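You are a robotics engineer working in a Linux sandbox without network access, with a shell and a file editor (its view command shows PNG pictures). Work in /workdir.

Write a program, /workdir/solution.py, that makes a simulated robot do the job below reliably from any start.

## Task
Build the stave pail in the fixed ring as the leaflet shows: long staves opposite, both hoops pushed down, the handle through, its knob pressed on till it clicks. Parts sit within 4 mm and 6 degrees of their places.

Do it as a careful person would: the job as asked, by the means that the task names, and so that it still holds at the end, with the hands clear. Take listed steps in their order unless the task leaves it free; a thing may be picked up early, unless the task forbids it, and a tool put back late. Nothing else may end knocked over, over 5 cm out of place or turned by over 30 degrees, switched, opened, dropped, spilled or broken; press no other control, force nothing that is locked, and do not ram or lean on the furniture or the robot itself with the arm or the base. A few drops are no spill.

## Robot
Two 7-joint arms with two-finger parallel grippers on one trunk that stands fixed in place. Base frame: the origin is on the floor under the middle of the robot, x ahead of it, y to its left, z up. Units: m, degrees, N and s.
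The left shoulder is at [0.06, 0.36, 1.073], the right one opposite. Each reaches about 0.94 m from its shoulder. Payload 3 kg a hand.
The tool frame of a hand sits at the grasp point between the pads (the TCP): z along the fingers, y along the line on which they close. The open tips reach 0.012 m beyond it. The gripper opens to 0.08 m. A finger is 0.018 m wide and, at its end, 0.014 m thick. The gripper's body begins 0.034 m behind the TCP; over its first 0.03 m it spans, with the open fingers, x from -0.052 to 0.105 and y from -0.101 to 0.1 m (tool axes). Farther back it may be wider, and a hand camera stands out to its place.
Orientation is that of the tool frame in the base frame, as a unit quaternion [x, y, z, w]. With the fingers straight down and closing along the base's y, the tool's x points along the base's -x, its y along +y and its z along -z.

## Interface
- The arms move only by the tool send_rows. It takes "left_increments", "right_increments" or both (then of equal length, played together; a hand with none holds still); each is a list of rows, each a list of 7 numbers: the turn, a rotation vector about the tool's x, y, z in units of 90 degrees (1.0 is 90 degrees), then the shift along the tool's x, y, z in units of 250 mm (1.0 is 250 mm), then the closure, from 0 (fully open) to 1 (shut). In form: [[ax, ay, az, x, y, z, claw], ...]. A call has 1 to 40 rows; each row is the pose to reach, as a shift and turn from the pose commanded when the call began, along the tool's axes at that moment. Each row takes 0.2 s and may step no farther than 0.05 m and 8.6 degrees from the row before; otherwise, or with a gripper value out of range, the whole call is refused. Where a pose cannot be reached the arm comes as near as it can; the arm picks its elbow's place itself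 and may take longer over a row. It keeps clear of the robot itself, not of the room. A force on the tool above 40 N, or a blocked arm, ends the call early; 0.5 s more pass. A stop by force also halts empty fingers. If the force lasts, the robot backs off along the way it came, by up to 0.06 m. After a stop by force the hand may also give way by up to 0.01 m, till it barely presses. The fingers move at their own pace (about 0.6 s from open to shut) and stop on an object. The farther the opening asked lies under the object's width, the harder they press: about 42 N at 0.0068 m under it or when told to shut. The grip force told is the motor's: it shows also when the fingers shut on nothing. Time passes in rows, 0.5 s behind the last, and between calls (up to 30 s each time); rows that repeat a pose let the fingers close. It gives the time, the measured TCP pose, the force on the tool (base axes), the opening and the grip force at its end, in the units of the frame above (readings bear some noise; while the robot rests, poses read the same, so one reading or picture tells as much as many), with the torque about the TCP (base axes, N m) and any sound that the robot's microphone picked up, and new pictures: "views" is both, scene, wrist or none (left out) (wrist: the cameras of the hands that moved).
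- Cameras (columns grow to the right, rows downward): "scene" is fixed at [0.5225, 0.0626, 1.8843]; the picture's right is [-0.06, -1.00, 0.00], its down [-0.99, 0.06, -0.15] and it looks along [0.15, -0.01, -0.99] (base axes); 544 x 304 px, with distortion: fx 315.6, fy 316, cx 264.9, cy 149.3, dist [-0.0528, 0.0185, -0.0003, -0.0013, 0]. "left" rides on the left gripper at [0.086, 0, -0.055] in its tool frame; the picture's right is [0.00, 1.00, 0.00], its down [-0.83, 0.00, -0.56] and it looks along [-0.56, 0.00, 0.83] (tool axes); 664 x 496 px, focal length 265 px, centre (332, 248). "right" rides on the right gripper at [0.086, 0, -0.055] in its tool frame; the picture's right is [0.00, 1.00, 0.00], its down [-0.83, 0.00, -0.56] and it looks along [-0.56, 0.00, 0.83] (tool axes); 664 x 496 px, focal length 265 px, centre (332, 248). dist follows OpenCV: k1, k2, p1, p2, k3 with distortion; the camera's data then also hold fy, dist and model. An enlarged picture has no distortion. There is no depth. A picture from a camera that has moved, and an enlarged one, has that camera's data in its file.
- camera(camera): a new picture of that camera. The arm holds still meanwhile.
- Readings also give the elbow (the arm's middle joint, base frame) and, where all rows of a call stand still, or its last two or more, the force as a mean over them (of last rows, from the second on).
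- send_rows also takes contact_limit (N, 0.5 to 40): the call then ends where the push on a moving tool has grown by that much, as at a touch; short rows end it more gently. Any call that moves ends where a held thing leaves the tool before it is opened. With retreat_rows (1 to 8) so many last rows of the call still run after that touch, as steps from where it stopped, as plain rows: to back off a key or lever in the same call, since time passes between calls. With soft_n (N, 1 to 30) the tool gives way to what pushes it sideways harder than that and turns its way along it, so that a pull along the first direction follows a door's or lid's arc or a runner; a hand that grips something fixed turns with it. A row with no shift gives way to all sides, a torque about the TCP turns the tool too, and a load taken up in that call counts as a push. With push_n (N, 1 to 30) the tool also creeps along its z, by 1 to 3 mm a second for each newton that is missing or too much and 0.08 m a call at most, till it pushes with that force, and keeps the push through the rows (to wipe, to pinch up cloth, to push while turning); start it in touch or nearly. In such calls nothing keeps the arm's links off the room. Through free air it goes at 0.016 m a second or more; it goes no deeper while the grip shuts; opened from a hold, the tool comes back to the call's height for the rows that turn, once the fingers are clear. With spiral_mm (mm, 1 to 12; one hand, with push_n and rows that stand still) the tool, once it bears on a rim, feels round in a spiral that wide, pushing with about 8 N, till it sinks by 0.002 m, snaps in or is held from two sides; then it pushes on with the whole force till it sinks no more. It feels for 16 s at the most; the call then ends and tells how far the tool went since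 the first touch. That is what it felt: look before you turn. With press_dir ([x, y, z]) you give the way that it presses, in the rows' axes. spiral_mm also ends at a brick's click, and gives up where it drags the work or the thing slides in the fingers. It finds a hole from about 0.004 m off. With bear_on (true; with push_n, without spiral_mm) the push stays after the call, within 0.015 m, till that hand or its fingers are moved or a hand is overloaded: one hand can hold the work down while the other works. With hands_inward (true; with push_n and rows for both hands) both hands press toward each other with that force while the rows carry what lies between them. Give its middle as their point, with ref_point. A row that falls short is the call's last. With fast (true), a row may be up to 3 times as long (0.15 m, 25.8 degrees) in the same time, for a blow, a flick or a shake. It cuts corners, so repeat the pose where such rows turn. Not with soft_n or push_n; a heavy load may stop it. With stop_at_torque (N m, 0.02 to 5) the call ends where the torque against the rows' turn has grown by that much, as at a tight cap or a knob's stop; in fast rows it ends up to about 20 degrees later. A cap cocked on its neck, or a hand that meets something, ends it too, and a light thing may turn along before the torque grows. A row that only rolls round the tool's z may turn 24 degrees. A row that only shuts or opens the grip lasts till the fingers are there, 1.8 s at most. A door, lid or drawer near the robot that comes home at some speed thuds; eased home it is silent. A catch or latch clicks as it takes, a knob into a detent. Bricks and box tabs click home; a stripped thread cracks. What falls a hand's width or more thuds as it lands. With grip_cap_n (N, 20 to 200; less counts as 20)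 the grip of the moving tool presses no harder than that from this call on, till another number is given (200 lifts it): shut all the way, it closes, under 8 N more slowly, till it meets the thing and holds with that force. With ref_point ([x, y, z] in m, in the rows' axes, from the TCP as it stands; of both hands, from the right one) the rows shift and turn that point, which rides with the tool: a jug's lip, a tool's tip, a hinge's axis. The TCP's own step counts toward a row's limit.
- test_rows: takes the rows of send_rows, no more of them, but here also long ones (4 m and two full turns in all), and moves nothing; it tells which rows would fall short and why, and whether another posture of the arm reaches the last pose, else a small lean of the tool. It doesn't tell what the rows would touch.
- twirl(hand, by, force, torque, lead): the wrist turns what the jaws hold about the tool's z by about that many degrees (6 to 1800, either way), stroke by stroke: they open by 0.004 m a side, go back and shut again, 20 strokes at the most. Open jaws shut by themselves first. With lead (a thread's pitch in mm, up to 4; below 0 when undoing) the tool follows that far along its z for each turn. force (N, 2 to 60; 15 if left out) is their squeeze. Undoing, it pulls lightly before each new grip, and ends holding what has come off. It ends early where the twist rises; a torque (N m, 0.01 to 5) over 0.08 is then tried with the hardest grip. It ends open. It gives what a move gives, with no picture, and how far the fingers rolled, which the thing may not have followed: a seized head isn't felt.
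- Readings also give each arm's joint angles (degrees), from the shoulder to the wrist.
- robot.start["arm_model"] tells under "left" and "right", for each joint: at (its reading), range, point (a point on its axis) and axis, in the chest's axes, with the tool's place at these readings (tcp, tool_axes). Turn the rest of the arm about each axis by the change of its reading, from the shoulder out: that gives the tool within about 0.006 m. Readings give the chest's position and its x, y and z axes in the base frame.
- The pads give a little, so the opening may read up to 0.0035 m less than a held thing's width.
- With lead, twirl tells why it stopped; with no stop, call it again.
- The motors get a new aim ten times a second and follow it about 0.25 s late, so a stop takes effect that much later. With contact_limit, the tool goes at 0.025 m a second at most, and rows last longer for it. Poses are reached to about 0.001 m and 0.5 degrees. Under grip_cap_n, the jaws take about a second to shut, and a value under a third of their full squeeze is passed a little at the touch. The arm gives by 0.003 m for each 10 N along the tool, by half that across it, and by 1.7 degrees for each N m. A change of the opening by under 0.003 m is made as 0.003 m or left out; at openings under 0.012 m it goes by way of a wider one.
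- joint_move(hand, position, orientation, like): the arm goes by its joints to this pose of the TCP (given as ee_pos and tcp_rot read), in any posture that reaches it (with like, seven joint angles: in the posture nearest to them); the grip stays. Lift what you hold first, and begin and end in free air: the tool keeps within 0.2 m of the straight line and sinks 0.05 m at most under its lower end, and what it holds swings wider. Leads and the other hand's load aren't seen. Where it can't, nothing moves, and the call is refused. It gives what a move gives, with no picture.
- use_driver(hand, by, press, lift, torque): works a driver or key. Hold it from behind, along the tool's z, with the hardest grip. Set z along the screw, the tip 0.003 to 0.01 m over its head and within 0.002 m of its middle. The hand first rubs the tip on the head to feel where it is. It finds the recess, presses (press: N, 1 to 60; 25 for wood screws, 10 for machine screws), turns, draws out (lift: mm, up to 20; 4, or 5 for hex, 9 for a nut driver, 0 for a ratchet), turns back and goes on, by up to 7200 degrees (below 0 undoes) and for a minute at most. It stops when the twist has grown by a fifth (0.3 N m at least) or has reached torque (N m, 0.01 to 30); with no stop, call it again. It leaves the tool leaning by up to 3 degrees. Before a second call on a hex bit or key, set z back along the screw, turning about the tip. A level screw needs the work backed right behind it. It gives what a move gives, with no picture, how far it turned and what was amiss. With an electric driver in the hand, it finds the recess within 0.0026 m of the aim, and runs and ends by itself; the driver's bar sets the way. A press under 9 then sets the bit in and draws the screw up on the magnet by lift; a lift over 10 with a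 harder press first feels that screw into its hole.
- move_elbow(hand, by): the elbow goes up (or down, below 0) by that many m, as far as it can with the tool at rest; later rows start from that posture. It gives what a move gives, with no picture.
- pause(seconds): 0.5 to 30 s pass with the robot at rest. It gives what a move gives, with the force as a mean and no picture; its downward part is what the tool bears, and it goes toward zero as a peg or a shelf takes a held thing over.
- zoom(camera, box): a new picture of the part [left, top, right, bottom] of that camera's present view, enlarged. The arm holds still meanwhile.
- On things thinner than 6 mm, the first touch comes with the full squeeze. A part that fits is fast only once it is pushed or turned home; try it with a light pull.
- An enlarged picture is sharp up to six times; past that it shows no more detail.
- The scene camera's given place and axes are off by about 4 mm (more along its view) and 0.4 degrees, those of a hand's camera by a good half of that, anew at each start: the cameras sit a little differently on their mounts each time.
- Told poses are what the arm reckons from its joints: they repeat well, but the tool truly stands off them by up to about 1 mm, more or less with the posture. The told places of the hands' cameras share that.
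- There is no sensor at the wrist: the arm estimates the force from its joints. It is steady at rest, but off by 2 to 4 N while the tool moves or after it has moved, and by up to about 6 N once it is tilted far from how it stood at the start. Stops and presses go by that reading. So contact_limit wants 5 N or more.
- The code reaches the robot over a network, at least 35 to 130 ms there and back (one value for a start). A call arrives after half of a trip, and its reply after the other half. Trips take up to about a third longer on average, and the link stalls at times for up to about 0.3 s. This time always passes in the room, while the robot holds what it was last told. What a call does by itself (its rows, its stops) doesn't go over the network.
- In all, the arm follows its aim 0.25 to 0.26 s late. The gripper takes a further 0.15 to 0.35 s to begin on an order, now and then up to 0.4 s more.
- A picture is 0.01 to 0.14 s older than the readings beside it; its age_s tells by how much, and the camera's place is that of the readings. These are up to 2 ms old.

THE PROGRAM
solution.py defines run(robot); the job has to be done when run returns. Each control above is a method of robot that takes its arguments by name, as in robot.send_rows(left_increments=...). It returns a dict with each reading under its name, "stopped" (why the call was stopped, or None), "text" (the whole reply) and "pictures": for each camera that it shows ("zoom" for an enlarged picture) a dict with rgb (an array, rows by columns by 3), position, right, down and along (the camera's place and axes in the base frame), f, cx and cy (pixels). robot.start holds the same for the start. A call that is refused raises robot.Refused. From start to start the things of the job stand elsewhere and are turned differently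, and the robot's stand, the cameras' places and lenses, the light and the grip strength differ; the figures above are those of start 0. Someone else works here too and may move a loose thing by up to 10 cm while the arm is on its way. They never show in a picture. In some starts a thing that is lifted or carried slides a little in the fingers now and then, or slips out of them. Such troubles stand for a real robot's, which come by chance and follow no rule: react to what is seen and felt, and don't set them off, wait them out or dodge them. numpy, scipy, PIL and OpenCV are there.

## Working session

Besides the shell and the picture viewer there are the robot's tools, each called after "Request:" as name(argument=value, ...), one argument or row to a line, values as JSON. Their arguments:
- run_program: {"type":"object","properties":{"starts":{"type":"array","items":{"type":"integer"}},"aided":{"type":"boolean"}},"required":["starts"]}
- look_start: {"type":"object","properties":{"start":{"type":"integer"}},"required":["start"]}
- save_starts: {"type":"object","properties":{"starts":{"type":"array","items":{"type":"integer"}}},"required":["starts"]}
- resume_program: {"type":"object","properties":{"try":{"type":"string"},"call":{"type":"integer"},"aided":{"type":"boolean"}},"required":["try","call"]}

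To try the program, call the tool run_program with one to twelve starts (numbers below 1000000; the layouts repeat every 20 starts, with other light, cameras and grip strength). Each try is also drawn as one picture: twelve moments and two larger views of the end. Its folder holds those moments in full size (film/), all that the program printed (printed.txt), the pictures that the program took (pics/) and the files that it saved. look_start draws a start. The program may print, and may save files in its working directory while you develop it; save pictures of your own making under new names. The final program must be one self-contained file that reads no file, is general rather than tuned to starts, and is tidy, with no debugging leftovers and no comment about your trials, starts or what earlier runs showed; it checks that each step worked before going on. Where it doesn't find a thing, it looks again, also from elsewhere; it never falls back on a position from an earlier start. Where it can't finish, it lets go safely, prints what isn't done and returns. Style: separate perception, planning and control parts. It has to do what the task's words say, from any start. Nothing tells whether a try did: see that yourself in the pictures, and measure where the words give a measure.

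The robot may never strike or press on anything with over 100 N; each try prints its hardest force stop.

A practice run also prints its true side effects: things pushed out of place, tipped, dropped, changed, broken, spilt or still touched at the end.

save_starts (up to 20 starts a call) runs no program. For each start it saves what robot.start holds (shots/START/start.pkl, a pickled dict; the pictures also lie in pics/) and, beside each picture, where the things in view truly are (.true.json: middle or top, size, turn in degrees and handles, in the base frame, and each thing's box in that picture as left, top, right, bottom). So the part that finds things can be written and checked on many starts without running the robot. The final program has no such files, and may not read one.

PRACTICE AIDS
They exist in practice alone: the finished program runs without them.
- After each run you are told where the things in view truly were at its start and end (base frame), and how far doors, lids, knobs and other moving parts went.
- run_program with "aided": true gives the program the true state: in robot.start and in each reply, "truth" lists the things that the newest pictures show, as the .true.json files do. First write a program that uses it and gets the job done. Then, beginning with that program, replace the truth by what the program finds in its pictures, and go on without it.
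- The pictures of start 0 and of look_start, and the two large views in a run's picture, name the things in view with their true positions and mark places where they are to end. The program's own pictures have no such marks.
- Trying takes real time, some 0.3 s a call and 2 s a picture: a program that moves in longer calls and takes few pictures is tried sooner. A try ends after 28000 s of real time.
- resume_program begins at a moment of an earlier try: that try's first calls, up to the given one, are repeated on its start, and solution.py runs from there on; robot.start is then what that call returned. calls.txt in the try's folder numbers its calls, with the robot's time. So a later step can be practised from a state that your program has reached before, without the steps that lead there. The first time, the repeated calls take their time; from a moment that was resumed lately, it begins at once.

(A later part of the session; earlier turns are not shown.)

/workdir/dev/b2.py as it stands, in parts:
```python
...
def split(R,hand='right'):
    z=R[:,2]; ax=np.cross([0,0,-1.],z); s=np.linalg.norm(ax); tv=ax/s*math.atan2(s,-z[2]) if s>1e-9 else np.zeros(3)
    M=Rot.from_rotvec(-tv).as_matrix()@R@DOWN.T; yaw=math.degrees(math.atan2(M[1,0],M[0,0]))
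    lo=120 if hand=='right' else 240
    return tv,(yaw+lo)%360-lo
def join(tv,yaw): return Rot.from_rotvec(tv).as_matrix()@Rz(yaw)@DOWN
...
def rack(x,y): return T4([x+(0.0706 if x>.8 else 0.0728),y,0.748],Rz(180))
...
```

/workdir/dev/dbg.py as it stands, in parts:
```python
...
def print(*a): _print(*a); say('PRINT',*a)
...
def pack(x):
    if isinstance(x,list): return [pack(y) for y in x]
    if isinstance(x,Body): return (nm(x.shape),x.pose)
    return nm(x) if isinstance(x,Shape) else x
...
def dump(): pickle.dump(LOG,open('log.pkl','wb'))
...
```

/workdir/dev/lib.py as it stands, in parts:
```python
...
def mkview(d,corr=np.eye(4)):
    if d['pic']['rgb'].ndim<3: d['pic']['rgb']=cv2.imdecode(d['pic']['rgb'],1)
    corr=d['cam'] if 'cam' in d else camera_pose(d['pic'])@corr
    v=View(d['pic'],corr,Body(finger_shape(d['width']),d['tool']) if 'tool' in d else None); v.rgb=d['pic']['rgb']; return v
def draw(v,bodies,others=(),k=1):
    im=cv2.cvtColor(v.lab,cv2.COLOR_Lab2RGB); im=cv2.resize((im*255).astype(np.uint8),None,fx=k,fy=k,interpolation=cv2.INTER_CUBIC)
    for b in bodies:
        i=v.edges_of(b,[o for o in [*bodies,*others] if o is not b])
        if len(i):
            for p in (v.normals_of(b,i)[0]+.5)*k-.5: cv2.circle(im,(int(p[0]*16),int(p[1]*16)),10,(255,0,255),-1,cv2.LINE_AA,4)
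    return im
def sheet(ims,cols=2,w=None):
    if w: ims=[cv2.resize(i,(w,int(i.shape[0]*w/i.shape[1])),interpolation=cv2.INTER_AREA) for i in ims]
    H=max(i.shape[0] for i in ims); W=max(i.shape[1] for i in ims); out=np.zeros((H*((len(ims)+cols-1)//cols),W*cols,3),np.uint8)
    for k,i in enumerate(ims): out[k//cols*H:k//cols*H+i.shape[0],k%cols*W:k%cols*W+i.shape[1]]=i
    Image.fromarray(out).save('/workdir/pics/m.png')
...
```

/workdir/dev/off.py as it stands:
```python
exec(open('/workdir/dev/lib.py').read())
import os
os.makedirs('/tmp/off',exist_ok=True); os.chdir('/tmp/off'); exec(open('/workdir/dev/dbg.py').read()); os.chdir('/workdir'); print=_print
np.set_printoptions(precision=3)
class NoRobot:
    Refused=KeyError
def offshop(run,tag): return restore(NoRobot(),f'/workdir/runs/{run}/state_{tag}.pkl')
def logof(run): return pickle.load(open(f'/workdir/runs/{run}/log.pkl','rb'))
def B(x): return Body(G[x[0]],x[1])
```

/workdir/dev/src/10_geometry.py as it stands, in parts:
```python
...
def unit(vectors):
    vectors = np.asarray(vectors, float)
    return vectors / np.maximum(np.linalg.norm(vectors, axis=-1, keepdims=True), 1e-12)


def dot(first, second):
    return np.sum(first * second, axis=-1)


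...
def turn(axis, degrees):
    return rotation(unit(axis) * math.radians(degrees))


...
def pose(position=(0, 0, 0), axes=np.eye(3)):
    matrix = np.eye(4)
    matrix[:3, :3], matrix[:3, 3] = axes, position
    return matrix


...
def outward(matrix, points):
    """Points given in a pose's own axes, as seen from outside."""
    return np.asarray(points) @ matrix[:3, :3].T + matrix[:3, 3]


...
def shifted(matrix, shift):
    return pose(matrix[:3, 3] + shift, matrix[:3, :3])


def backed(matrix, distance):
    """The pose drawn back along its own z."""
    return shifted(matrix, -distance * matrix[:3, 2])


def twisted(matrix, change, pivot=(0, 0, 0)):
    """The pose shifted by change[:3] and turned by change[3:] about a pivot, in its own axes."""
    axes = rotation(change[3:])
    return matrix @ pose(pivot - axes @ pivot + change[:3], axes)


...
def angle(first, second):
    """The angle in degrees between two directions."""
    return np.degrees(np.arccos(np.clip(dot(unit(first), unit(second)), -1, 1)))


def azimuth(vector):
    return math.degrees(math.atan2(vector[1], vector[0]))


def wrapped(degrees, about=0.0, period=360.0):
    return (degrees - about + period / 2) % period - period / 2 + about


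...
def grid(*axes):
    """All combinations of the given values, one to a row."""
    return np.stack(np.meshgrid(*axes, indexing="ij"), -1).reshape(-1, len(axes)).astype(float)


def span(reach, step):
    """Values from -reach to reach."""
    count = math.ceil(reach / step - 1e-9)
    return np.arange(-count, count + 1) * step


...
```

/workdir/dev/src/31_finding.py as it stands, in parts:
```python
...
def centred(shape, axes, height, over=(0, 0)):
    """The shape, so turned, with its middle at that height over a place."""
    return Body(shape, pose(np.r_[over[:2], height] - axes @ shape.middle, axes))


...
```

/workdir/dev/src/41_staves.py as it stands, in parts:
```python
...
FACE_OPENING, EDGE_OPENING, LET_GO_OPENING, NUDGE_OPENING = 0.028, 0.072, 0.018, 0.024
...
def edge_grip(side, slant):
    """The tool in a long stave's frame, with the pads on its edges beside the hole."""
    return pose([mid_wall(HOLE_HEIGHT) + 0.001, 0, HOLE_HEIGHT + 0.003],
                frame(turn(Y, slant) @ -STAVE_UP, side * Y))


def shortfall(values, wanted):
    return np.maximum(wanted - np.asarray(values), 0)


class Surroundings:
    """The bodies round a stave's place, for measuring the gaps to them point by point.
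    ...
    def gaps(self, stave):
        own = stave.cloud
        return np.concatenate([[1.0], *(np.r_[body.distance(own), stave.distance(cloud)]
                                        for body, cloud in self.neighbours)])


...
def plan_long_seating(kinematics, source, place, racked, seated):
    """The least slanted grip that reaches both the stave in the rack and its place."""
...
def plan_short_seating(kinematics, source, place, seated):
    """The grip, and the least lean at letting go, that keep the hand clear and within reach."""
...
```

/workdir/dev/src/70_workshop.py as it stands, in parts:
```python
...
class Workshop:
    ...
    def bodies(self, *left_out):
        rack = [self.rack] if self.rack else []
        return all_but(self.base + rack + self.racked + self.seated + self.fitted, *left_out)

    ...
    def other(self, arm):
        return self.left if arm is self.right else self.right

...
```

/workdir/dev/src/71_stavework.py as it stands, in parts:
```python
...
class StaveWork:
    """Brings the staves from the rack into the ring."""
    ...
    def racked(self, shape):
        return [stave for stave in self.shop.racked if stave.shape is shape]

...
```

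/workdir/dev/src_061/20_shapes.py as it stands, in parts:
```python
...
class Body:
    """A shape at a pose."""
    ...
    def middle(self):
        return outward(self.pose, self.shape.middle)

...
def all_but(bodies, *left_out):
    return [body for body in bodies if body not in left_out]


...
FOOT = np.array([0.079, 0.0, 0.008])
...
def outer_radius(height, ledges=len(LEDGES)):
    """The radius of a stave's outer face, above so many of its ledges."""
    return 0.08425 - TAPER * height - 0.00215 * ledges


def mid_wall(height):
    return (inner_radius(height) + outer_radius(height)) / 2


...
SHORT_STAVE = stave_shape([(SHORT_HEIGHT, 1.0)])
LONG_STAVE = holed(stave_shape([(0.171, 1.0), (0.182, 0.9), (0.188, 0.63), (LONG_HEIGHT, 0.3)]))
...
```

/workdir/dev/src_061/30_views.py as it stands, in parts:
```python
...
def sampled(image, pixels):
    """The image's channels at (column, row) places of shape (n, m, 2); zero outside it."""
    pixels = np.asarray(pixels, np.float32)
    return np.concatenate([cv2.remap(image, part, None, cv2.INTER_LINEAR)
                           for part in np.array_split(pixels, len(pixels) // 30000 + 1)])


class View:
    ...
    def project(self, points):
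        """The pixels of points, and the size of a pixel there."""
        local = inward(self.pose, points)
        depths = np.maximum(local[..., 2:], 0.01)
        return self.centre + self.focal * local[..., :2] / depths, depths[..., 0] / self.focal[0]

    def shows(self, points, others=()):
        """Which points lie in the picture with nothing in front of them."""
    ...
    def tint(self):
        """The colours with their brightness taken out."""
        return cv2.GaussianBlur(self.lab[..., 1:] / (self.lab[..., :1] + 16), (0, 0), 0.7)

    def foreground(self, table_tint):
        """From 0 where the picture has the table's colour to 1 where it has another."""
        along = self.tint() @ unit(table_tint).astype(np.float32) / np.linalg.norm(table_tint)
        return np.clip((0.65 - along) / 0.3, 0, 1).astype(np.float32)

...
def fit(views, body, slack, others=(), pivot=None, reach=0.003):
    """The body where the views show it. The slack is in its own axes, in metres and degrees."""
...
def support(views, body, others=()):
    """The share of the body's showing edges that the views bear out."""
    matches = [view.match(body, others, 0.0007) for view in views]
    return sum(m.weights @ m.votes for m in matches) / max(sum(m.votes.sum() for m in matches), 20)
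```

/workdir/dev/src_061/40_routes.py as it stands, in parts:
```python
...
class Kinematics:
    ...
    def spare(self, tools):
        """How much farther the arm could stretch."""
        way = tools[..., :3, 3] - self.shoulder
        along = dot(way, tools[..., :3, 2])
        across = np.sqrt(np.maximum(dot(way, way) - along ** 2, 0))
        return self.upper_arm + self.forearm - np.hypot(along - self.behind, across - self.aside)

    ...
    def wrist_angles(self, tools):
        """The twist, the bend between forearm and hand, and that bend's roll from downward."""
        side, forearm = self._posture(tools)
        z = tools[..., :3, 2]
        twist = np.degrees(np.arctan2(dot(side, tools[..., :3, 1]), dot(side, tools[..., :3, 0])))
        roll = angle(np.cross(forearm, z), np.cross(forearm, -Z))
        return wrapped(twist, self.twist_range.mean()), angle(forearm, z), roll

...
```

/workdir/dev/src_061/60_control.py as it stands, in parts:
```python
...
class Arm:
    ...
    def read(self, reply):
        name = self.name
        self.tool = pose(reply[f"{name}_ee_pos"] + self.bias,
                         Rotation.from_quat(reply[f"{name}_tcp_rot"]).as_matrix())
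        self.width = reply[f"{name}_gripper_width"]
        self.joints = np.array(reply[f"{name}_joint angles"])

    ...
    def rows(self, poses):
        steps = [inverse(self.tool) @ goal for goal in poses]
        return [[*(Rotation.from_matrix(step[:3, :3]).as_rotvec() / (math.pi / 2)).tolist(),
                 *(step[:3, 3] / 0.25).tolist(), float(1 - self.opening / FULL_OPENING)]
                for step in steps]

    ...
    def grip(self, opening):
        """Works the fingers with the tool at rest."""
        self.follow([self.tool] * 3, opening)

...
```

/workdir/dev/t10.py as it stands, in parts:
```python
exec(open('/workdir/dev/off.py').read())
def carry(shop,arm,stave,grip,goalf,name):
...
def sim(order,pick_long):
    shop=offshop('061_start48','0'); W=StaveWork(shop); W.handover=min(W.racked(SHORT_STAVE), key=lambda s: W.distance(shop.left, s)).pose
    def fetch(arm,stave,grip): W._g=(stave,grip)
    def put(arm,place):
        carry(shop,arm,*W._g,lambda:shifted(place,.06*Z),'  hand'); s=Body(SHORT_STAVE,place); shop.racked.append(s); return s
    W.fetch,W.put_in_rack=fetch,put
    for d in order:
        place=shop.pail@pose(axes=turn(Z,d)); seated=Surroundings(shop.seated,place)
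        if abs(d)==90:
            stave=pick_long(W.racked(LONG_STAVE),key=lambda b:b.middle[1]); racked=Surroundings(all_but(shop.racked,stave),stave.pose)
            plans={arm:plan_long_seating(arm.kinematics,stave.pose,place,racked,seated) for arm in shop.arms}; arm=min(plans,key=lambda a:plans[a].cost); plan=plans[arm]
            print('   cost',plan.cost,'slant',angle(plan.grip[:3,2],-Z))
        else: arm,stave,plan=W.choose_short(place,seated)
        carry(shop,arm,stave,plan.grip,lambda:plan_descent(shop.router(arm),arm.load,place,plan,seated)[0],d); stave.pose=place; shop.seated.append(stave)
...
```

```bash
cd /workdir; cat > dev/t11.py <<'E'
exec(open('/workdir/dev/off.py').read())
np.set_printoptions(precision=0,suppress=True)
shop=offshop('061_start48','0'); W=StaveWork(shop)
for arm,y,d in((shop.right,-.263,-90),(shop.left,-.097,90)):
    stave=min(W.racked(LONG_STAVE),key=lambda b:abs(b.middle[1]-y)); place=shop.pail@pose(axes=turn(Z,d)); k=arm.kinematics
    plan=plan_long_seating(k,stave.pose,place,Surroundings(all_but(shop.racked,stave),stave.pose),Surroundings([],place)); print(arm.name,'side',plan.grip[1,1],k.twist_range)
    for side,sl in ((plan.grip[1,1],angle(plan.grip[:3,2],-Z)-3),(1,25),(-1,25),(1,35),(-1,35),(1,10),(-1,10)):
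        g=edge_grip(side,sl); f0,f1=outward(stave.pose,FOOT),outward(place,FOOT); T=[]
        for s in np.linspace(0,1,7):
            ax=turn(Z,180+s*wrapped(d-180)); T.append(pose((f0+s*(f1-f0))*[1,1,0]+[0,0,.81]-ax@FOOT,ax)@g)
        T=np.array(T); print(' ',side,round(sl),'spare',k.spare(T)*1e3,*k.wrist_angles(T))
E
python3 dev/t11.py
```

```text
right side 1.0 [-119.  209.]
  1.0 44 spare [115. 114. 107.  94.  73.  45.  10.] [ 163.  190.  220. -119. -107.  -99.  -96.] [ 9.  8. 15. 25. 36. 48. 64.] [32. 22. 44. 48. 48. 46. 43.]
  1 25 spare [ 70.  69.  63.  51.  35.  13. -13.] [ 170.  186.  203.  217. -130. -119. -110.] [38. 38. 40. 45. 52. 62. 76.] [ 4.  3. 10. 15. 18. 20. 21.]
  -1 25 spare [ 70.  69.  63.  51.  35.  13. -13.] [-10.   6.  23.  37.  50.  61.  70.] [38. 38. 40. 45. 52. 62. 76.] [ 4.  3. 10. 15. 18. 20. 21.]
  1 35 spare [97. 96. 89. 76. 57. 31.  0.] [ 166.  189.  211. -132. -119. -109. -105.] [22. 21. 25. 32. 42. 53. 72.] [10.  6. 20. 28. 32. 33. 31.]
  -1 35 spare [97. 96. 89. 76. 57. 31.  0.] [-14.   9.  31.  48.  61.  71.  75.] [22. 21. 25. 32. 42. 53. 72.] [10.  6. 20. 28. 32. 33. 31.]
  1 10 spare [ 20.  19.  14.   7.  -4. -19. -36.] [ 173.  185.  197.  209.  220. -128. -116.] [66. 66. 68. 72. 80. 81. 82.] [1. 1. 2. 3. 5. 6. 6.]
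  -1 10 spare [ 20.  19.  14.   7.  -4. -19. -36.] [-7.  5. 17. 29. 40. 52. 64.] [66. 66. 68. 72. 80. 81. 82.] [1. 1. 2. 3. 5. 6. 6.]
left side 1.0 [-209.  119.]
  1.0 58 spare [ 7. 43. 70. 90. 96. 85. 58.] [-118. -152. -183.  112.   85.   75.   69.] [32. 11.  7. 18. 35. 53. 72.] [ 55.  82. 136.  94.  78.  68.  59.]
  1 25 spare [-53. -18.   9.  29.  41.  46.  44.] [-144. -165. -186. -209.  128.  108.   90.] [64. 61. 52. 48. 51. 57. 65.] [13.  6.  2. 11. 19. 23. 24.]
  -1 25 spare [-53. -18.   9.  29.  41.  46.  44.] [ 36.  15.  -6. -29. -52. -72. -90.] [64. 61. 52. 48. 51. 57. 65.] [13.  6.  2. 11. 19. 23. 24.]
  1 35 spare [-29.   8.  36.  54.  63.  61.  50.] [-140. -161. -188. -218.  117.   99.   83.] [55. 42. 32. 33. 41. 53. 65.] [20. 11.  5. 22. 33. 36. 35.]
  -1 35 spare [-29.   8.  36.  54.  63.  61.  50.] [ 40.  19.  -8. -38. -63. -81. -97.] [55. 42. 32. 33. 41. 53. 65.] [20. 11.  5. 22. 33. 36. 35.]
  1 10 spare [-96. -67. -41. -18.   2.  19.  32.] [-149. -167. -185. -203. -222.  119.  100.] [78. 78. 78. 79. 76. 70. 69.] [4. 2. 1. 3. 5. 6. 7.]
  -1 10 spare [-96. -67. -41. -18.   2.  19.  32.] [ 31.  13.  -5. -23. -42. -61. -80.] [78. 78. 78. 79. 76. 70. 69.] [4. 2. 1. 3. 5. 6. 7.]
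```

```bash
cd /workdir; cat > dev/t11.py <<'E'
exec(open('/workdir/dev/off.py').read())
np.set_printoptions(precision=1,suppress=True)
shop=offshop('061_start48','0'); W=StaveWork(shop); P=lambda d: shop.pail@pose(axes=turn(Z,d))
S=sorted(W.racked(SHORT_STAVE),key=lambda b:(round(b.middle[0],2),-b.middle[1])); print([tuple(int(x) for x in b.middle[:2]*1e3) for b in S])
seated=[Body(LONG_STAVE,P(d)) for d in(90,-90)]
for d in W.SHORT_PLACES:
    sur=Surroundings(seated,P(d))
    for arm in shop.arms:
        pl=[plan_short_seating(arm.kinematics,b.pose,P(d),sur) for b in S]
        print(d,arm.name[0],np.array([min(p.cost,999) for p in pl]),'lean/side/slant',round(pl[0].lean),round(pl[0].grip[0,1]),round(math.degrees(math.asin(pl[0].grip[1,2]))))
    seated.append(Body(SHORT_STAVE,P(d)))
for arm,y,d in((shop.right,-.263,-90),(shop.left,-.097,90)):
    st=min(W.racked(LONG_STAVE),key=lambda b:abs(b.middle[1]-y)); k=arm.kinematics; tops=Surroundings(all_but(shop.racked,st),st.pose).tops
    for back,up in((0,0),(.004,.002)):
      for s in range(38,60,4):
        g=shifted(backed(edge_grip(-1,s),back),up*Z); T=np.array([shifted(e,r*Z)@g for e in(st.pose,P(d)) for r in(0,.06)])
        print(arm.name,back,s,'spare',k.spare(T)*1e3,'gap',round(k.gaps(T[:1],EDGE_OPENING,tops).min()*1e3),'bend',k.wrist_angles(T)[1])
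E
python3 dev/t11.py
```

```text
[(647, -97), (647, -180), (647, -262), (715, -97), (715, -179), (715, -262), (783, -97), (783, -179)]
-54 l [ 25.4  25.4 234.   25.4 301.7 999.  999.  999. ] lean/side/slant -7 -1 9
-54 r [999 999 999 999 999 999 999 999] lean/side/slant 0 0 0
-18 l [  5.7   6.7 999.    7.2 142.9 999.  999.  999. ] lean/side/slant -9 1 2
-18 r [999 999 999 999 999 999 999 999] lean/side/slant 0 0 0
18 l [  4.2  11.7 999.   10.  999.  999.  999.  999. ] lean/side/slant -7 1 3
18 r [999 999 999 999 999 999 999 999] lean/side/slant 0 0 0
54 l [ 38.3 319.1 999.  298.9 999.  999.  999.  999. ] lean/side/slant -1 1 -4
54 r [999 999 999 999 999 999 999 999] lean/side/slant 0 0 0
234 l [  0.2   0.4   2.1   0.3   2.3 999.  999.  999. ] lean/side/slant 0 1 7
234 r [0.5 0.5 0.5 0.5 0.5 0.5 0.6 0.5] lean/side/slant 2 1 11
126 l [  0.2   2.  154.1   2.6 243.8 999.  999.  999. ] lean/side/slant 0 -1 -7
126 r [1.4 1.4 1.4 1.4 1.4 1.4 1.4 1.4] lean/side/slant 2 -1 -21
198 l [  0.    0.    3.7   0.1   4.4 999.  999.  999. ] lean/side/slant 0 -1 0
198 r [0.7 0.7 0.7 0.7 0.7 0.7 0.7 0.7] lean/side/slant 3 -1 -9
162 l [  0.    0.    9.2   0.1  15.4 999.  999.  999. ] lean/side/slant 0 -1 0
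162 r [0.5 0.5 0.5 0.5 0.5 0.5 0.5 0.5] lean/side/slant 1 1 -14
right 0 38 spare [102.8 103.5   5.6   2.8] gap 24 bend [12.2 17.5 63.8 69.3]
right 0 42 spare [109.6 111.7   9.3   7.2] gap 19 bend [ 6.8 11.5 61.9 66.3]
right 0 46 spare [115.1 118.6  12.5  11.2] gap 16 bend [ 5.6  6.6 60.9 64.6]
right 0 50 spare [119.3 124.2  15.3  14.8] gap 11 bend [ 8.5  6.1 60.5 63.6]
right 0 54 spare [122.  128.4  17.6  17.9] gap 6 bend [13.3  9.3 60.6 63.2]
right 0 58 spare [123.3 131.2  19.4  20.6] gap 1 bend [17.6 14.  61.1 63.2]
right 0.004 38 spare [105.4 105.6   6.4   3.2] gap 28 bend [12.3 17.7 63.9 69.5]
right 0.004 42 spare [112.5 114.1  10.1   7.7] gap 21 bend [ 6.8 11.7 62.1 66.6]
right 0.004 46 spare [118.3 121.4  13.5  11.8] gap 17 bend [ 5.7  6.7 61.1 64.9]
right 0.004 50 spare [122.7 127.3  16.3  15.5] gap 13 bend [ 8.5  6.2 60.7 63.9]
right 0.004 54 spare [125.7 131.8  18.8  18.7] gap 8 bend [13.3  9.3 60.7 63.4]
right 0.004 58 spare [127.2 134.8  20.7  21.5] gap 2 bend [17.6 14.  61.3 63.5]
left 0 38 spare [-22.5 -22.7  54.3  50.4] gap 24 bend [48.1 52.3 62.3 66.8]
left 0 42 spare [-15.7 -15.   55.5  52.3] gap 19 bend [44.6 48.8 63.3 67.4]
left 0 46 spare [-9.9 -8.2 56.4 54. ] gap 15 bend [41.3 45.3 64.6 68.3]
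left 0 50 spare [-4.9 -2.3 56.9 55.4] gap 11 bend [38.3 42.1 66.1 69.4]
left 0 54 spare [-0.8  2.8 57.2 56.5] gap 6 bend [35.6 36.2 67.8 70.7]
left 0 58 spare [ 2.5  6.9 57.1 57.3] gap 0 bend [31.4 32.4 69.7 72.2]
left 0.004 38 spare [-20.4 -21.   54.4  50. ] gap 28 bend [48.5 52.8 62.7 67.3]
left 0.004 42 spare [-13.4 -13.1  55.6  52. ] gap 21 bend [45.  49.2 63.7 67.9]
left 0.004 46 spare [-7.3 -6.  56.6 53.7] gap 17 bend [41.7 45.7 65.  68.8]
left 0.004 50 spare [-2.1  0.1 57.2 55.2] gap 12 bend [38.7 42.5 66.5 69.9]
left 0.004 54 spare [ 2.3  5.4 57.4 56.4] gap 7 bend [33.7 35.4 68.2 71.2]
left 0.004 58 spare [ 5.7  9.8 57.4 57.3] gap 2 bend [30.3 32.  70.1 72.7]
```

```bash
cd /workdir; rm -f pics/m.png; cat > dev/ds.py <<'E'
exec(open('/workdir/dev/off.py').read())
def sets(pat='063_*'):
    for f in sorted(glob.glob(f'/workdir/runs/{pat}/drops.pkl')):
        run=f.split('/')[-2]
        for d in pickle.load(open(f,'rb')): yield run,d
def load(run,d):
    shop=offshop(run,d['tag']); return shop,[mkview(v) for v in d['views']]
def truths(d):
    T={}
    for v in [d]+d['views']:
        for t in v['truth'] or []:
            if 'stave' in t['name']: T[tuple(t['centre'])]=t
    out=[]
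    for t in T.values():
        if all(np.linalg.norm(np.array(t['centre'])-u['centre'])>.005 for u in out): out.append(t)
    return out
E
cat > dev/t12.py <<'E'
exec(open('/workdir/dev/ds.py').read())
S=list(sets()); print(len(S),[(r[-2:],d['tag']) for r,d in S])
ims=[]
for k in (3,7,10,14,22):
    shop,V=load(*S[k]); v=V[1 if k!=3 else 5]
    t=v.tint(); red=np.clip((t[...,0]-.35*t[...,1]-.0)/.2,0,1); L=cv2.GaussianBlur(v.lab[...,0],(0,0),.7)
    pale=np.clip((L-50)/30,0,1)*v.foreground(shop.tint)
    g=lambda a:np.repeat((a*255).astype(np.uint8)[...,None],3,2)
    ims+=[v.rgb[30:400,60:600],g(red)[30:400,60:600],g(pale)[30:400,60:600]]
sheet(ims,3,440)
E
python3 dev/t12.py
```

```text
21 [('60', 'd0'), ('60', 'd1'), ('60', 'd2'), ('60', 'd3'), ('61', 'd0'), ('61', 'd1'), ('61', 'd2'), ('61', 'd3'), ('62', 'd0'), ('62', 'd1'), ('63', 'd0'), ('63', 'd1'), ('63', 'd2'), ('63', 'd3'), ('64', 'd0'), ('64', 'd1'), ('64', 'd2'), ('65', 'd0'), ('65', 'd1'), ('65', 'd2'), ('65', 'd3')]Traceback (most recent call last):
  File "/workdir/dev/t12.py", line 5, in <module>
    shop,V=load(*S[k]); v=V[1 if k!=3 else 5]
                 ~^^^
IndexError: list index out of range
```

```bash
cd /workdir; sed -i 's/(3,7,10,14,22)/(3,7,9,13,20)/' dev/t12.py; python3 dev/t12.py >/dev/null
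```

```text
(no output)
```

View /workdir/pics/m.png

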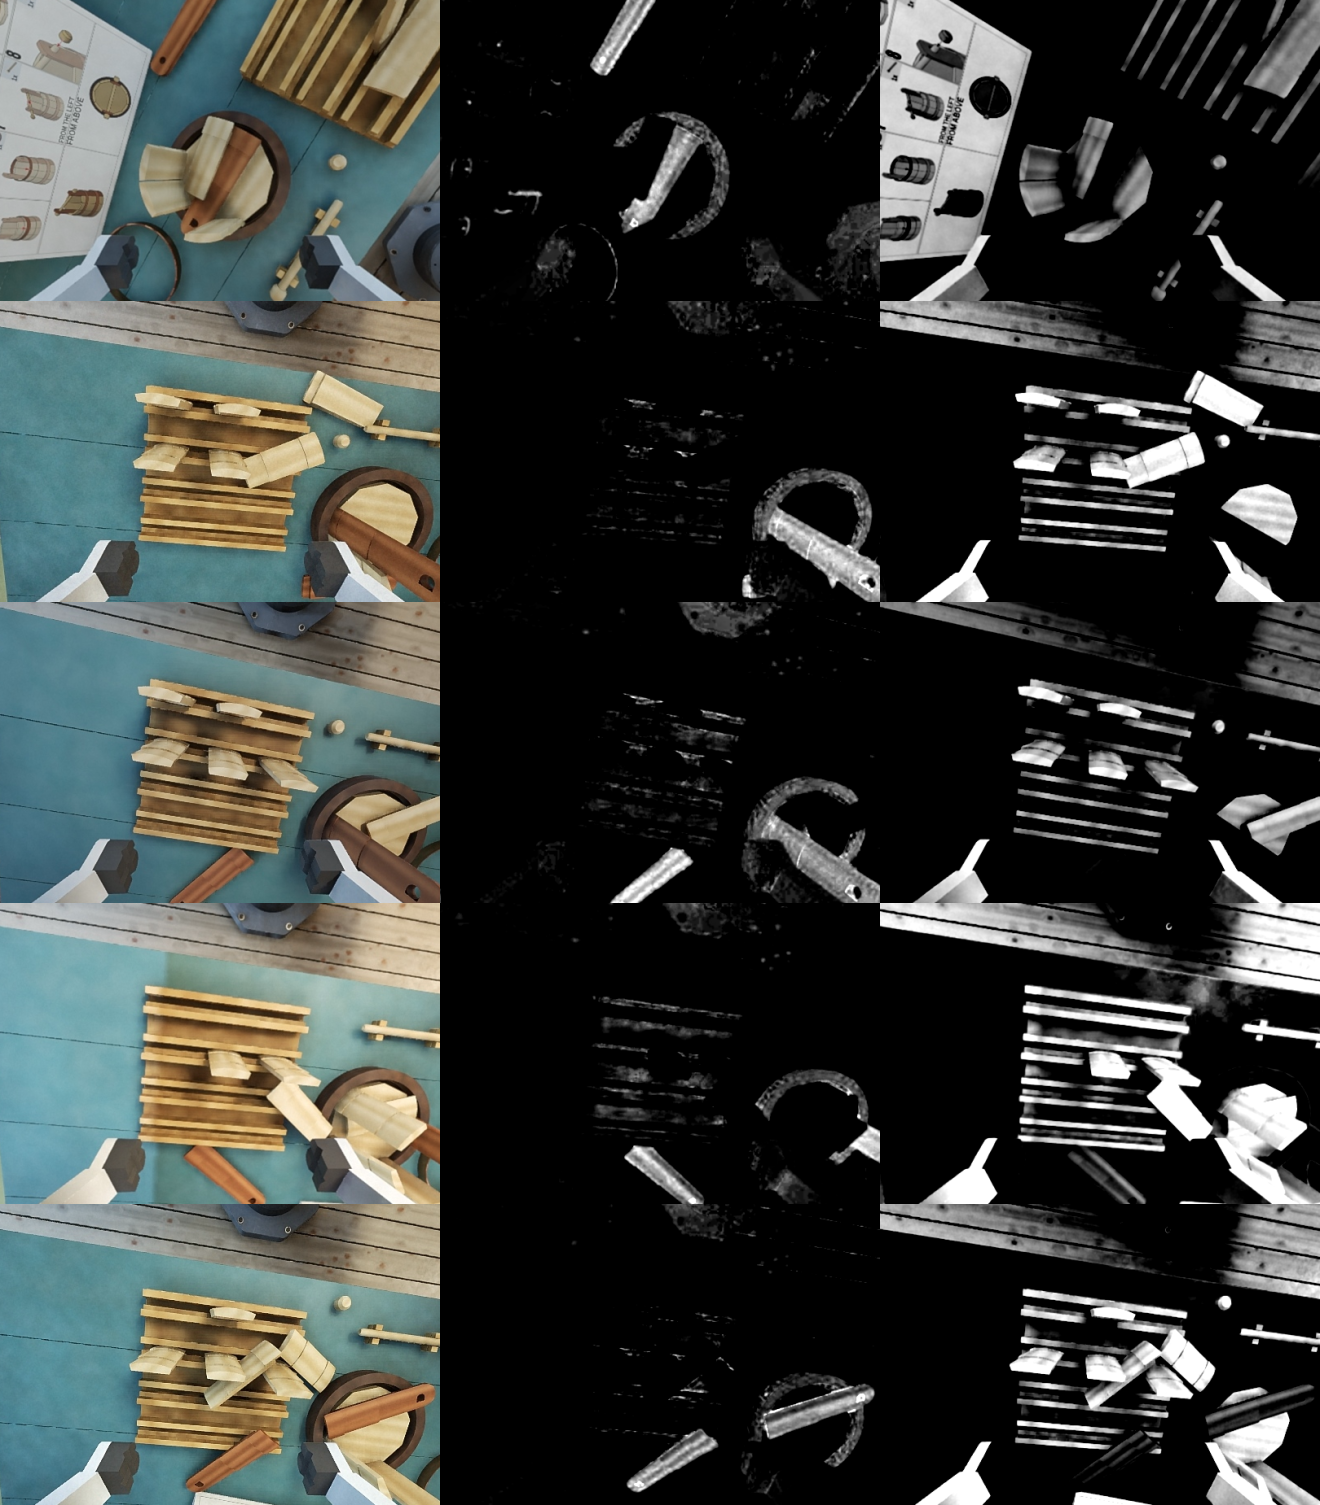

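```bash
cd /workdir; cat > dev/src/32_strays.py <<'E'
# ======================================================================================
# Perception: staves that have fallen
# ======================================================================================

def plate(shape, lengths, widths):
    """Points in a stave's wall at the given shares of its half length and half width."""
    along, across = grid(lengths, widths).T
    heights = shape.middle[2] * (1 + along)
    return np.column_stack([mid_wall(heights) + 0.001, across * 0.31 * outer_radius(heights, 1), heights])


def wood_map(view, shape, table_tint, known=()):
    """From -1 to 1, how much each pixel has the colour of such a stave; 0 on known staves and fingers."""
    red, yellow = np.moveaxis(view.tint(), -1, 0)
    if shape is LONG_STAVE:
        likeness = (red - 0.35 * yellow - 0.04) / 0.08
    else:
        lightness = view.lab[..., 0] - 30 * yellow - 150 * np.maximum(red - 0.35 * yellow, 0)
        lightness = lightness * view.foreground(table_tint)
        likeness = cv2.morphologyEx((lightness / np.percentile(lightness, 95) - 0.6) / 0.2,
                                    cv2.MORPH_OPEN, np.ones((5, 5)))
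    likeness = np.clip(2 * likeness - 1, -1, 1)
    sides = view.fingers.shape.cloud[:, 1] > 0
    for cloud in (view.fingers.cloud[sides], view.fingers.cloud[~sides], *(body.cloud for body in known)):
        cv2.fillConvexPoly(likeness, cv2.convexHull(view.project(cloud)[0].astype(np.int32)), 0)
    return likeness


def woodiness(views, stave, table_tint, others):
    """How much the views show the stave's colour where it should be, from -1 to 1."""
    points = outward(stave.pose, plate(stave.shape, span(0.9, 0.15), span(0.6, 0.3)))
    values = [sampled(wood_map(view, stave.shape, table_tint), view.project(points)[0][None])[0]
              [view.shows(points, others)] for view in views]
    return np.concatenate([np.zeros(20), *values]).mean()


def stray_candidates(views, shape, table_tint, known, region, count):
    """Rough poses at which the views show a plate of the stave's size and colour, the best first."""
    random = np.random.default_rng(0)
    maps = [cv2.GaussianBlur(wood_map(view, shape, table_tint, known), (0, 0), 1.5) for view in views]
    rim = 1 + 0.009 / shape.middle[2]
    inside = plate(shape, span(0.9, 0.3), span(0.7, 0.7))
    outside = np.r_[plate(shape, span(0.8, 0.4), (-1.4, 1.4)), plate(shape, (-rim, rim), span(0.6, 0.6))]
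    weights = np.r_[np.full(len(inside), 1 / len(inside)), np.full(len(outside), -0.6 / len(outside))]
    sides = [plate(shape, span(0.8, 0.4), [way]) for way in (-1, 1)] + [plate(shape, [way], span(0.8, 0.4))
                                                                        for way in (-1, 1)]
    points = np.concatenate([inside, outside, *sides]) - shape.middle

    def merits(middles, axes):
        places = (points @ np.swapaxes(axes, 1, 2) + middles[:, None]).astype(np.float32)
        total = 0.0
        for view, wood in zip(views, maps):
            pixels = view.project(places)[0]
            edges = pixels[:, len(weights):].reshape(len(pixels), len(sides), -1, 2)
            way = unit(edges[:, :, -1] - edges[:, :, 0])
            doubled = np.stack([way[..., 1] ** 2 - way[..., 0] ** 2, -2 * way.prod(axis=-1)], axis=-1)
            grain = sampled(view.grain(2.0), pixels[:, len(weights):]).reshape(edges.shape).mean(axis=2)
            total += sampled(wood, pixels[:, :len(weights)]) @ weights + 2 * dot(grain, doubled).mean(axis=1)
        return total / len(views) - 100 * shortfall(places[:, :len(inside), 2].min(axis=1), region[0, 2])

    cells = grid(*(np.arange(low, high, 0.008) for low, high in region.T))
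    standing_out = sum(sampled(cv2.GaussianBlur(wood, (0, 0), 4) - 0.6 * cv2.GaussianBlur(wood, (0, 0), 25),
                               view.project(cells[:, None])[0])[:, 0] for view, wood in zip(views, maps))
    middles = random.choice(cells[np.argsort(-standing_out)[:3000]], 40000)
    normals, lengthwise = random.normal(size=(2, len(middles), 3)) * [[[1, 1, 2]], [[1, 1, 0.6]]]
    lengthwise = unit(lengthwise)
    across = unit(np.cross(lengthwise, normals))
    axes = np.stack([np.cross(across, lengthwise), across, lengthwise], axis=-1)
    for spread, keep in zip(np.geomspace(1, 0.12, 7), (400, 200, 100, 60, 40, 40, 40)):
        order = np.argsort(-merits(middles, axes))
        best_of_cell = np.unique(np.floor(middles[order] / 0.02), axis=0, return_index=True)[1]
        chosen = np.repeat(order[np.sort(best_of_cell)[:keep]], 8000 // keep)
        noise = spread * random.normal(size=(len(chosen), 6)) * [0.006, 0.006, 0.012, 0.15, 0.15, 0.35]
        noise[::8000 // keep] = 0
        middles = middles[chosen] + np.einsum("nij,nj->ni", axes[chosen], noise[:, :3])
        axes = axes[chosen] @ Rotation.from_rotvec(noise[:, 3:]).as_matrix()
    found = []
    for index in np.argsort(-merits(middles, axes)):
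        if len(found) < count and all(np.linalg.norm(middles[index] - other.middle) > 0.025 for other in found):
            found.append(centred(shape, axes[index], middles[index, 2], middles[index]))
    return found


def refit_stray(views, stave, others):
    """The stave fitted to the views, whichever way round it lies, and its support."""
    middle = stave.shape.middle
    fitted = []
    for flip in (0 * X, math.pi * X, math.pi * Y, math.pi * Z):
        body = Body(stave.shape, twisted(stave.pose, np.r_[0, 0, 0, flip], middle))
        for reach in (0.005, 0.002):
            body = fit(views, body, [0.003, 0.003, 0.003, 3, 3, 8], others, reach=reach)
        fitted.append((body, support(views, body, others)))
    return max(fitted, key=lambda item: item[1])


E
cat > dev/t13.py <<'E'
exec(open('/workdir/dev/ds.py').read())
from multiprocessing import Pool
cv2.setNumThreads(1)
S=list(sets())
def one(k):
    run,d=S[k]; shop,V=load(run,d); T=truths(d); out=[]; t0=time.time()
    def err(b):
        ts=[t for t in T if ('long' in t['name'])==(b.shape is LONG_STAVE)]
        if not ts: return 999
        return min(np.linalg.norm(np.array(t['centre'])-b.middle-d['off']) for t in ts)*1e3
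    shop.racked=[b for b in shop.racked if err(b)<12]; shop.seated=[b for b in shop.seated if err(b)<15]
    region=shop.pail[:3,3]+np.array([(-.26,-.6,-.012),(.24,.3,.11)]); found=[]
    for shape,n in ((LONG_STAVE,2),(SHORT_STAVE,8)):
        known=shop.racked+shop.seated
        for _ in range(n-sum(b.shape is shape for b in known)):
            C=stray_candidates(V,shape,shop.tint,known+found,region,3); others=shop.bodies()+found
            R=[refit_stray(V,c,others) for c in C]; R=[(s,woodiness(V,b,shop.tint,others),b,err(c)) for (b,s),c in zip(R,C)]
            s,w,b,_=max(R,key=lambda r:r[0]+.2*r[1]); found.append(b)
            out.append('L S'[(shape is SHORT_STAVE)*2]+'['+' '.join('%.2f/%.1f:%.0f>%.0f'%(s,w,e,err(b)) for s,w,b,e in R)+']')
    pickle.dump(pack(found),open(f'/tmp/off/f{k}.pkl','wb'))
    return '%d %s%s %s'%(k,run[-2:],d['tag'],' '.join(out))
if __name__=='__main__':
    t=time.time()
    for l in Pool(int(os.cpu_count())).map(one,[int(a) for a in sys.argv[1:]] or range(len(S)),1): print(l)
    print(time.time()-t,os.cpu_count())
E
OMP_NUM_THREADS=1 OPENBLAS_NUM_THREADS=1 python3 dev/t13.py
```

```text
0 60d0 L[0.71/0.8:3>2 0.73/0.4:5>0 0.50/0.6:27>18] L[0.50/0.3:7>7 0.71/0.0:5>2 0.67/0.5:20>12]
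1 60d1 L[0.83/0.8:1>1 0.68/0.3:7>0 0.51/0.7:26>17] L[0.69/0.3:9>1 0.88/0.0:4>4 0.39/0.7:17>14] S[0.63/0.8:7>1 0.48/-0.6:86>87 0.29/0.6:93>90] S[0.41/0.4:88>91 0.31/0.6:93>92 0.25/0.5:106>101]
2 60d2 L[0.70/0.7:7>2 0.68/0.4:8>1 0.44/0.6:44>44] L[0.65/0.4:8>2 0.70/0.0:1>2 0.44/0.3:18>10] S[0.42/0.4:92>96 0.36/0.9:260>267 0.26/0.5:96>95] S[0.42/0.4:92>96 0.29/0.5:109>107 0.24/0.3:90>92] S[0.48/0.1:196>202 0.39/0.6:168>171 0.62/-0.8:20>25]
3 60d3 L[0.83/0.8:3>1 0.42/0.6:44>45 0.54/0.7:70>74] L[0.88/0.0:3>2 0.65/0.5:8>2 0.36/0.6:30>31] S[0.65/0.7:5>0 0.67/0.9:1>1 0.54/0.7:20>5] S[0.65/0.7:2>0 0.38/0.6:79>78 0.49/0.6:29>20] S[0.37/0.5:80>80 0.65/0.3:7>1 0.32/0.9:204>205] S[0.39/0.0:81>79 0.33/0.9:201>205 0.34/0.4:88>93]
4 61d0 L[0.83/0.9:3>1 0.51/0.8:35>28 0.37/0.7:77>79]
5 61d1 L[0.66/0.6:3>2 0.63/0.5:26>14 0.42/0.5:51>38] S[0.48/0.9:179>178 0.38/0.8:203>211 0.36/0.9:148>146]
6 61d2 L[0.79/0.5:5>1 0.40/-0.8:163>160 0.44/0.4:46>44] S[0.76/0.8:4>0 0.44/0.5:39>40 0.45/0.9:174>176] S[0.41/0.9:168>176 0.37/0.8:206>212 0.44/0.9:188>185]
7 61d3 L[0.61/0.6:4>4 0.44/0.4:44>45 0.72/0.8:7>5] S[0.76/0.8:5>1 0.78/0.7:2>1 0.31/0.7:31>27] S[0.76/0.8:6>0 0.44/0.5:37>39 0.45/0.9:171>175] S[0.45/0.9:170>175 0.36/0.8:203>211 0.32/0.8:150>151]
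8 62d0 L[0.74/0.9:2>0 0.41/0.8:28>25 0.35/0.7:40>37]
9 62d1 L[0.73/0.9:2>0 0.47/0.8:27>24 0.35/0.7:38>39] S[0.65/0.6:3>0 0.49/0.9:202>205 0.66/0.6:23>14]
10 63d0 L[0.71/0.7:4>1 0.43/0.6:32>24 0.42/0.6:48>39]
11 63d1 L[0.73/0.6:2>1 0.47/0.4:31>30 0.40/0.6:32>26] S[0.63/0.7:5>1 0.38/0.9:215>218 0.43/0.9:170>175]
12 63d2 L[0.73/0.6:3>1 0.35/0.5:38>30 0.39/0.6:26>26] S[0.70/0.8:2>1 0.64/0.7:3>1 0.39/0.9:209>212] S[0.64/0.7:5>1 0.39/0.9:209>212 0.47/0.9:176>173]
13 63d3 L[0.73/0.6:3>1 0.48/0.5:31>27 0.35/0.6:41>36] S[0.70/0.8:3>1 0.39/0.9:208>210 0.50/0.6:25>30] S[0.39/0.9:206>211 0.84/0.0:100>112 0.45/0.9:172>170] S[0.38/0.9:210>211 0.45/0.9:175>172 0.60/0.7:143>144]
14 64d0 L[0.45/0.7:8>7 0.41/0.5:22>20 0.40/0.6:29>21]
15 64d1 L[0.77/0.8:4>3 0.51/0.6:8>7 0.48/0.8:29>14] L[0.43/0.7:8>9 0.82/0.0:5>1 0.51/0.7:23>7]
16 64d2 L[0.77/0.8:4>3 0.78/0.8:29>1 0.55/0.4:7>7] L[0.83/0.0:4>1 0.55/0.4:7>7 0.46/0.3:23>13] S[0.68/0.5:4>1 0.45/0.5:87>88 0.68/0.5:23>1]
17 65d0 L[0.76/0.4:4>1 0.53/0.3:22>19 0.68/0.0:2>0]
18 65d1 L[0.76/0.4:4>1 0.67/0.8:2>4 0.59/0.3:22>21] L[0.67/0.8:2>4 0.76/0.0:5>1 0.46/0.7:25>22]
19 65d2 L[0.46/0.8:5>4 0.70/0.8:2>1 0.35/0.4:25>22] L[0.76/0.4:7>1 0.58/0.4:20>20 0.34/0.6:25>23] S[0.52/0.8:186>203 0.51/0.6:152>153 0.29/0.9:188>193]
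20 65d3 L[0.46/0.6:5>8 0.64/0.8:4>4 0.44/0.7:25>19] L[0.54/0.7:7>6 0.68/0.3:3>1 0.38/0.6:33>33] S[0.80/0.7:4>1 0.57/0.7:188>205 0.54/0.7:168>186] S[0.50/0.8:191>211 0.57/0.7:186>202 0.47/-0.3:155>158]
144.35996007919312 2
```

```bash
cd /workdir; rm -f pics/m.png; cat > dev/t14.py <<'E'
exec(open('/workdir/dev/ds.py').read())
S=list(sets()); ims=[]
for k,(run,d) in enumerate(S):
    shop=offshop(run,d['tag']); F=[B(x) for x in pickle.load(open(f'/tmp/off/f{k}.pkl','rb'))]
    miss=[t for t in truths(d) if min(np.linalg.norm(np.array(t['centre'])-b.middle-d['off']) for b in F+shop.racked+shop.seated)>(.0055 if t['tilt']>20 else .016)]
    if miss: print(k,[(t['name'][0],t['centre'],t['tilt']) for t in miss])
    if str(k) in sys.argv[1:]:
        V=[mkview(v) for v in d['views']]
        for t in miss:
          if t['centre'][2]>.7:
            for i in (1,3,5):
                p=V[i].project(np.array(t['centre']))[0].astype(int); im=np.pad(draw(V[i],F,shop.bodies()),((200,200),(200,200),(0,0))); p=np.clip(p,0,V[i].size)+200
                ims.append(cv2.resize(im[p[1]-90:p[1]+90,p[0]-100:p[0]+100],None,fx=1.1,fy=1.1))
if ims: sheet(ims,6)
E
python3 dev/t14.py 1 2 3 5 7 14 19 20
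```

```text
0 [('l', [0.81, 0.12, 0.776], 86)]
1 [('l', [0.809, 0.12, 0.776], 86), ('s', [0.678, -0.164, 0.779], 88)]
2 [('s', [0.679, -0.166, 0.779], 87), ('s', [-0.198, -0.061, 0.053], 87), ('s', [0.844, 0.087, 0.782], 86)]
3 [('l', [0.809, 0.119, 0.776], 86), ('s', [-0.198, -0.061, 0.053], 87)]
5 [('s', [0.884, 0.064, 0.791], 84)]
6 [('s', [0.884, 0.064, 0.791], 84)]
7 [('s', [0.884, 0.064, 0.791], 84), ('l', [0.944, 0.101, 0.746], 94)]
9 [('s', [0.771, 0.147, 0.777], 84)]
13 [('s', [0.668, -0.301, 0.006], 95), ('s', [0.787, 0.104, 0.774], 87)]
14 [('l', [0.803, 0.127, 0.777], 86)]
15 [('l', [0.803, 0.127, 0.777], 86)]
16 [('l', [0.803, 0.127, 0.777], 85)]
19 [('s', [0.728, -0.146, 0.797], 85)]
20 [('l', [0.769, 0.1, 0.778], 86), ('s', [0.731, -0.152, 0.796], 90)]
```

View /workdir/pics/m.png

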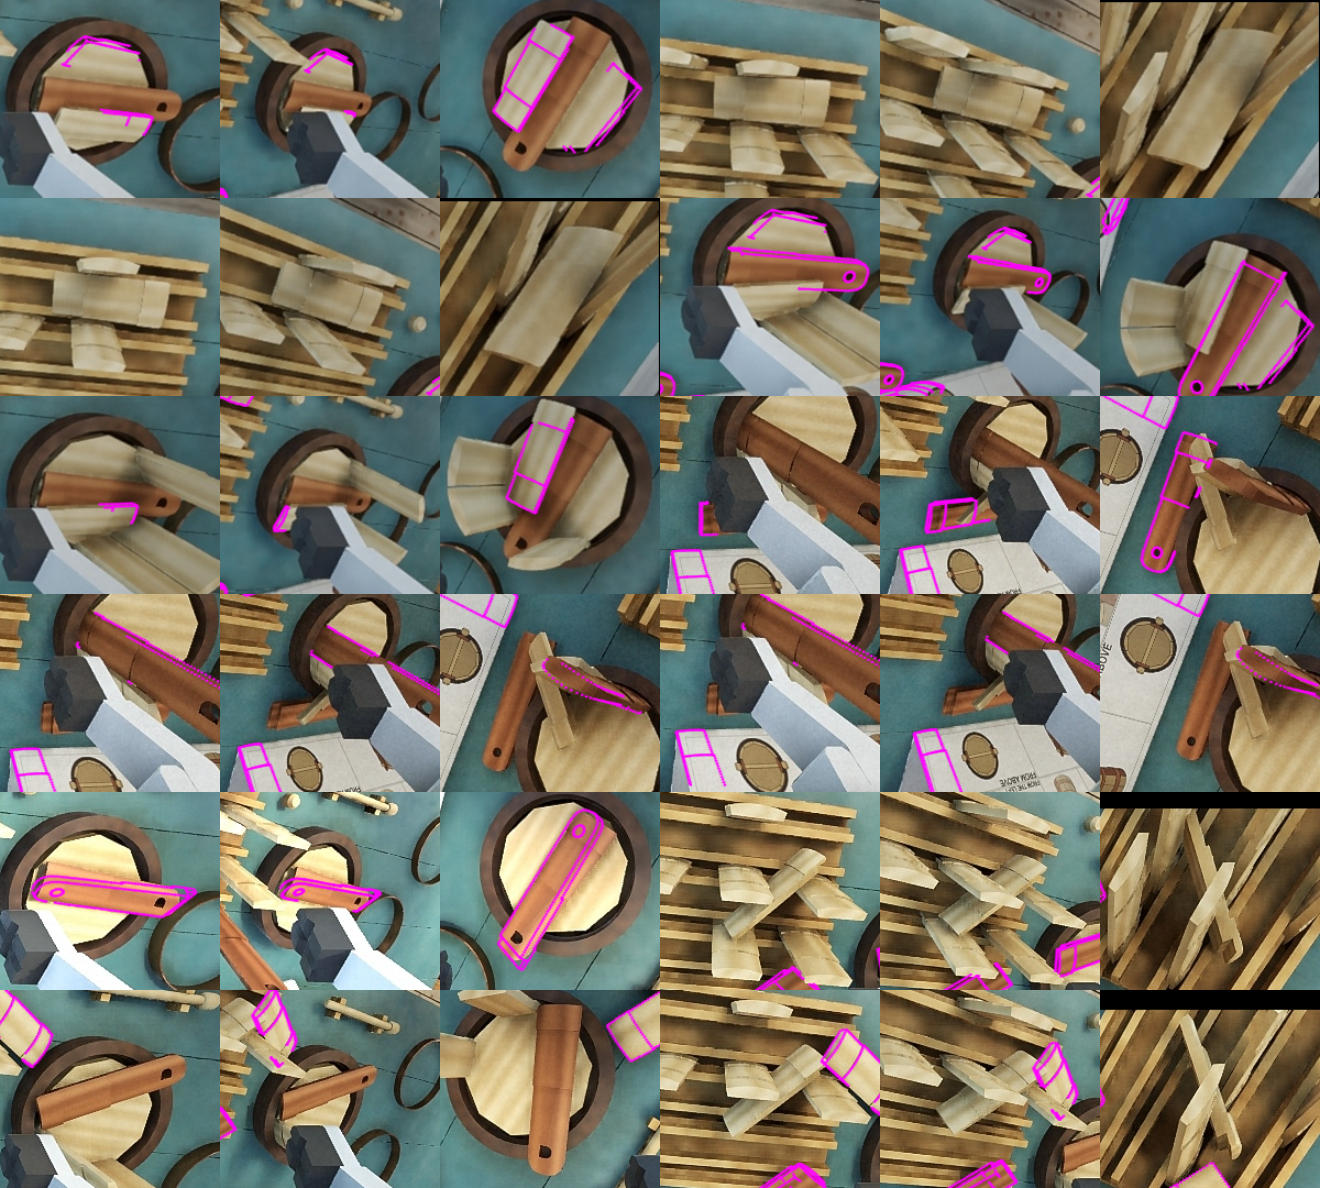

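```bash
cd /workdir; rm -f pics/m.png; cat > dev/t12.py <<'E'
exec(open('/workdir/dev/ds.py').read())
S=list(sets()); ims=[]
for k in (13,3,16):
    shop,V=load(*S[k]); off=S[k][1]['off']; print(shop.rack.middle+off,azimuth(shop.rack.pose[:3,0]))
    for h in (.769,.771,.773):
        xs=np.arange(.62,.89,.0005); rows=[]
        for v in V[:4]:
            P=grid(xs,np.arange(-.29,-.2,.004),[h])-off; L=sampled(v.lab[...,0],v.project(P.reshape(len(xs),-1,3))[0]); pr=np.median(L,axis=1); rows.append(pr)
        pr=np.min(rows,axis=0); g=np.gradient(cv2.GaussianBlur(pr[:,None],(0,0),1.5)[:,0])
        up=[xs[i] for i in range(2,len(xs)-2) if g[i]==g[i-2:i+3].max() and g[i]>2]; dn=[xs[i] for i in range(2,len(xs)-2) if g[i]==g[i-2:i+3].min() and g[i]<-2]
        if k==13: print(h,np.round(np.array(up)*1e3,1),np.round(np.array(dn)*1e3,1),pr.std())
    P=grid(np.arange(.6,.9,.0008),np.arange(-.33,-.03,.0008),[.771])-off; ims.append(sampled(V[1].rgb,V[1].project(P.reshape(375,-1,3))[0]))
print([outward(b.pose,[0,0,0])+off for b in offshop('063_start64','0').racked][:4])
sheet(ims,3)
E
python3 dev/t12.py
```

```text
[ 0.748 -0.179  0.755] 0.0
0.769 [628.  649.  656.5 675.5 695.  715.  725.5 763.  781.  794.  830.5 846.5 862.5] [637.5 653.5 665.5 688.5 705.5 720.  734.5 773.  803.5 840.5 872.5] 17.776997
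0.771 [628.5 649.5 656.  676.  694.5 715.  724.5 762.5 780.5 793.  829.5 845.5 860.5] [637.  665.5 688.  704.5 719.  734.  771.5 802.5 839.  871. ] 17.76161
0.773 [629.  649.5 655.5 676.  694.  714.5 724.  762.  780.  791.5 829.  844.5 859.5] [637.  666.  687.5 703.5 718.5 733.5 770.  801.5 837.5 869.5] 17.731215Traceback (most recent call last):
  File "/workdir/dev/t12.py", line 12, in <module>
    P=grid(np.arange(.6,.9,.0008),np.arange(-.33,-.03,.0008),[.771])-off; ims.append(sampled(V[1].rgb,V[1].project(P.reshape(375,-1,3))[0]))
                                                                                                                   ~~~~~~~~~^^^^^^^^^^
ValueError: cannot reshape array of size 424128 into shape (375,newaxis,3)
```

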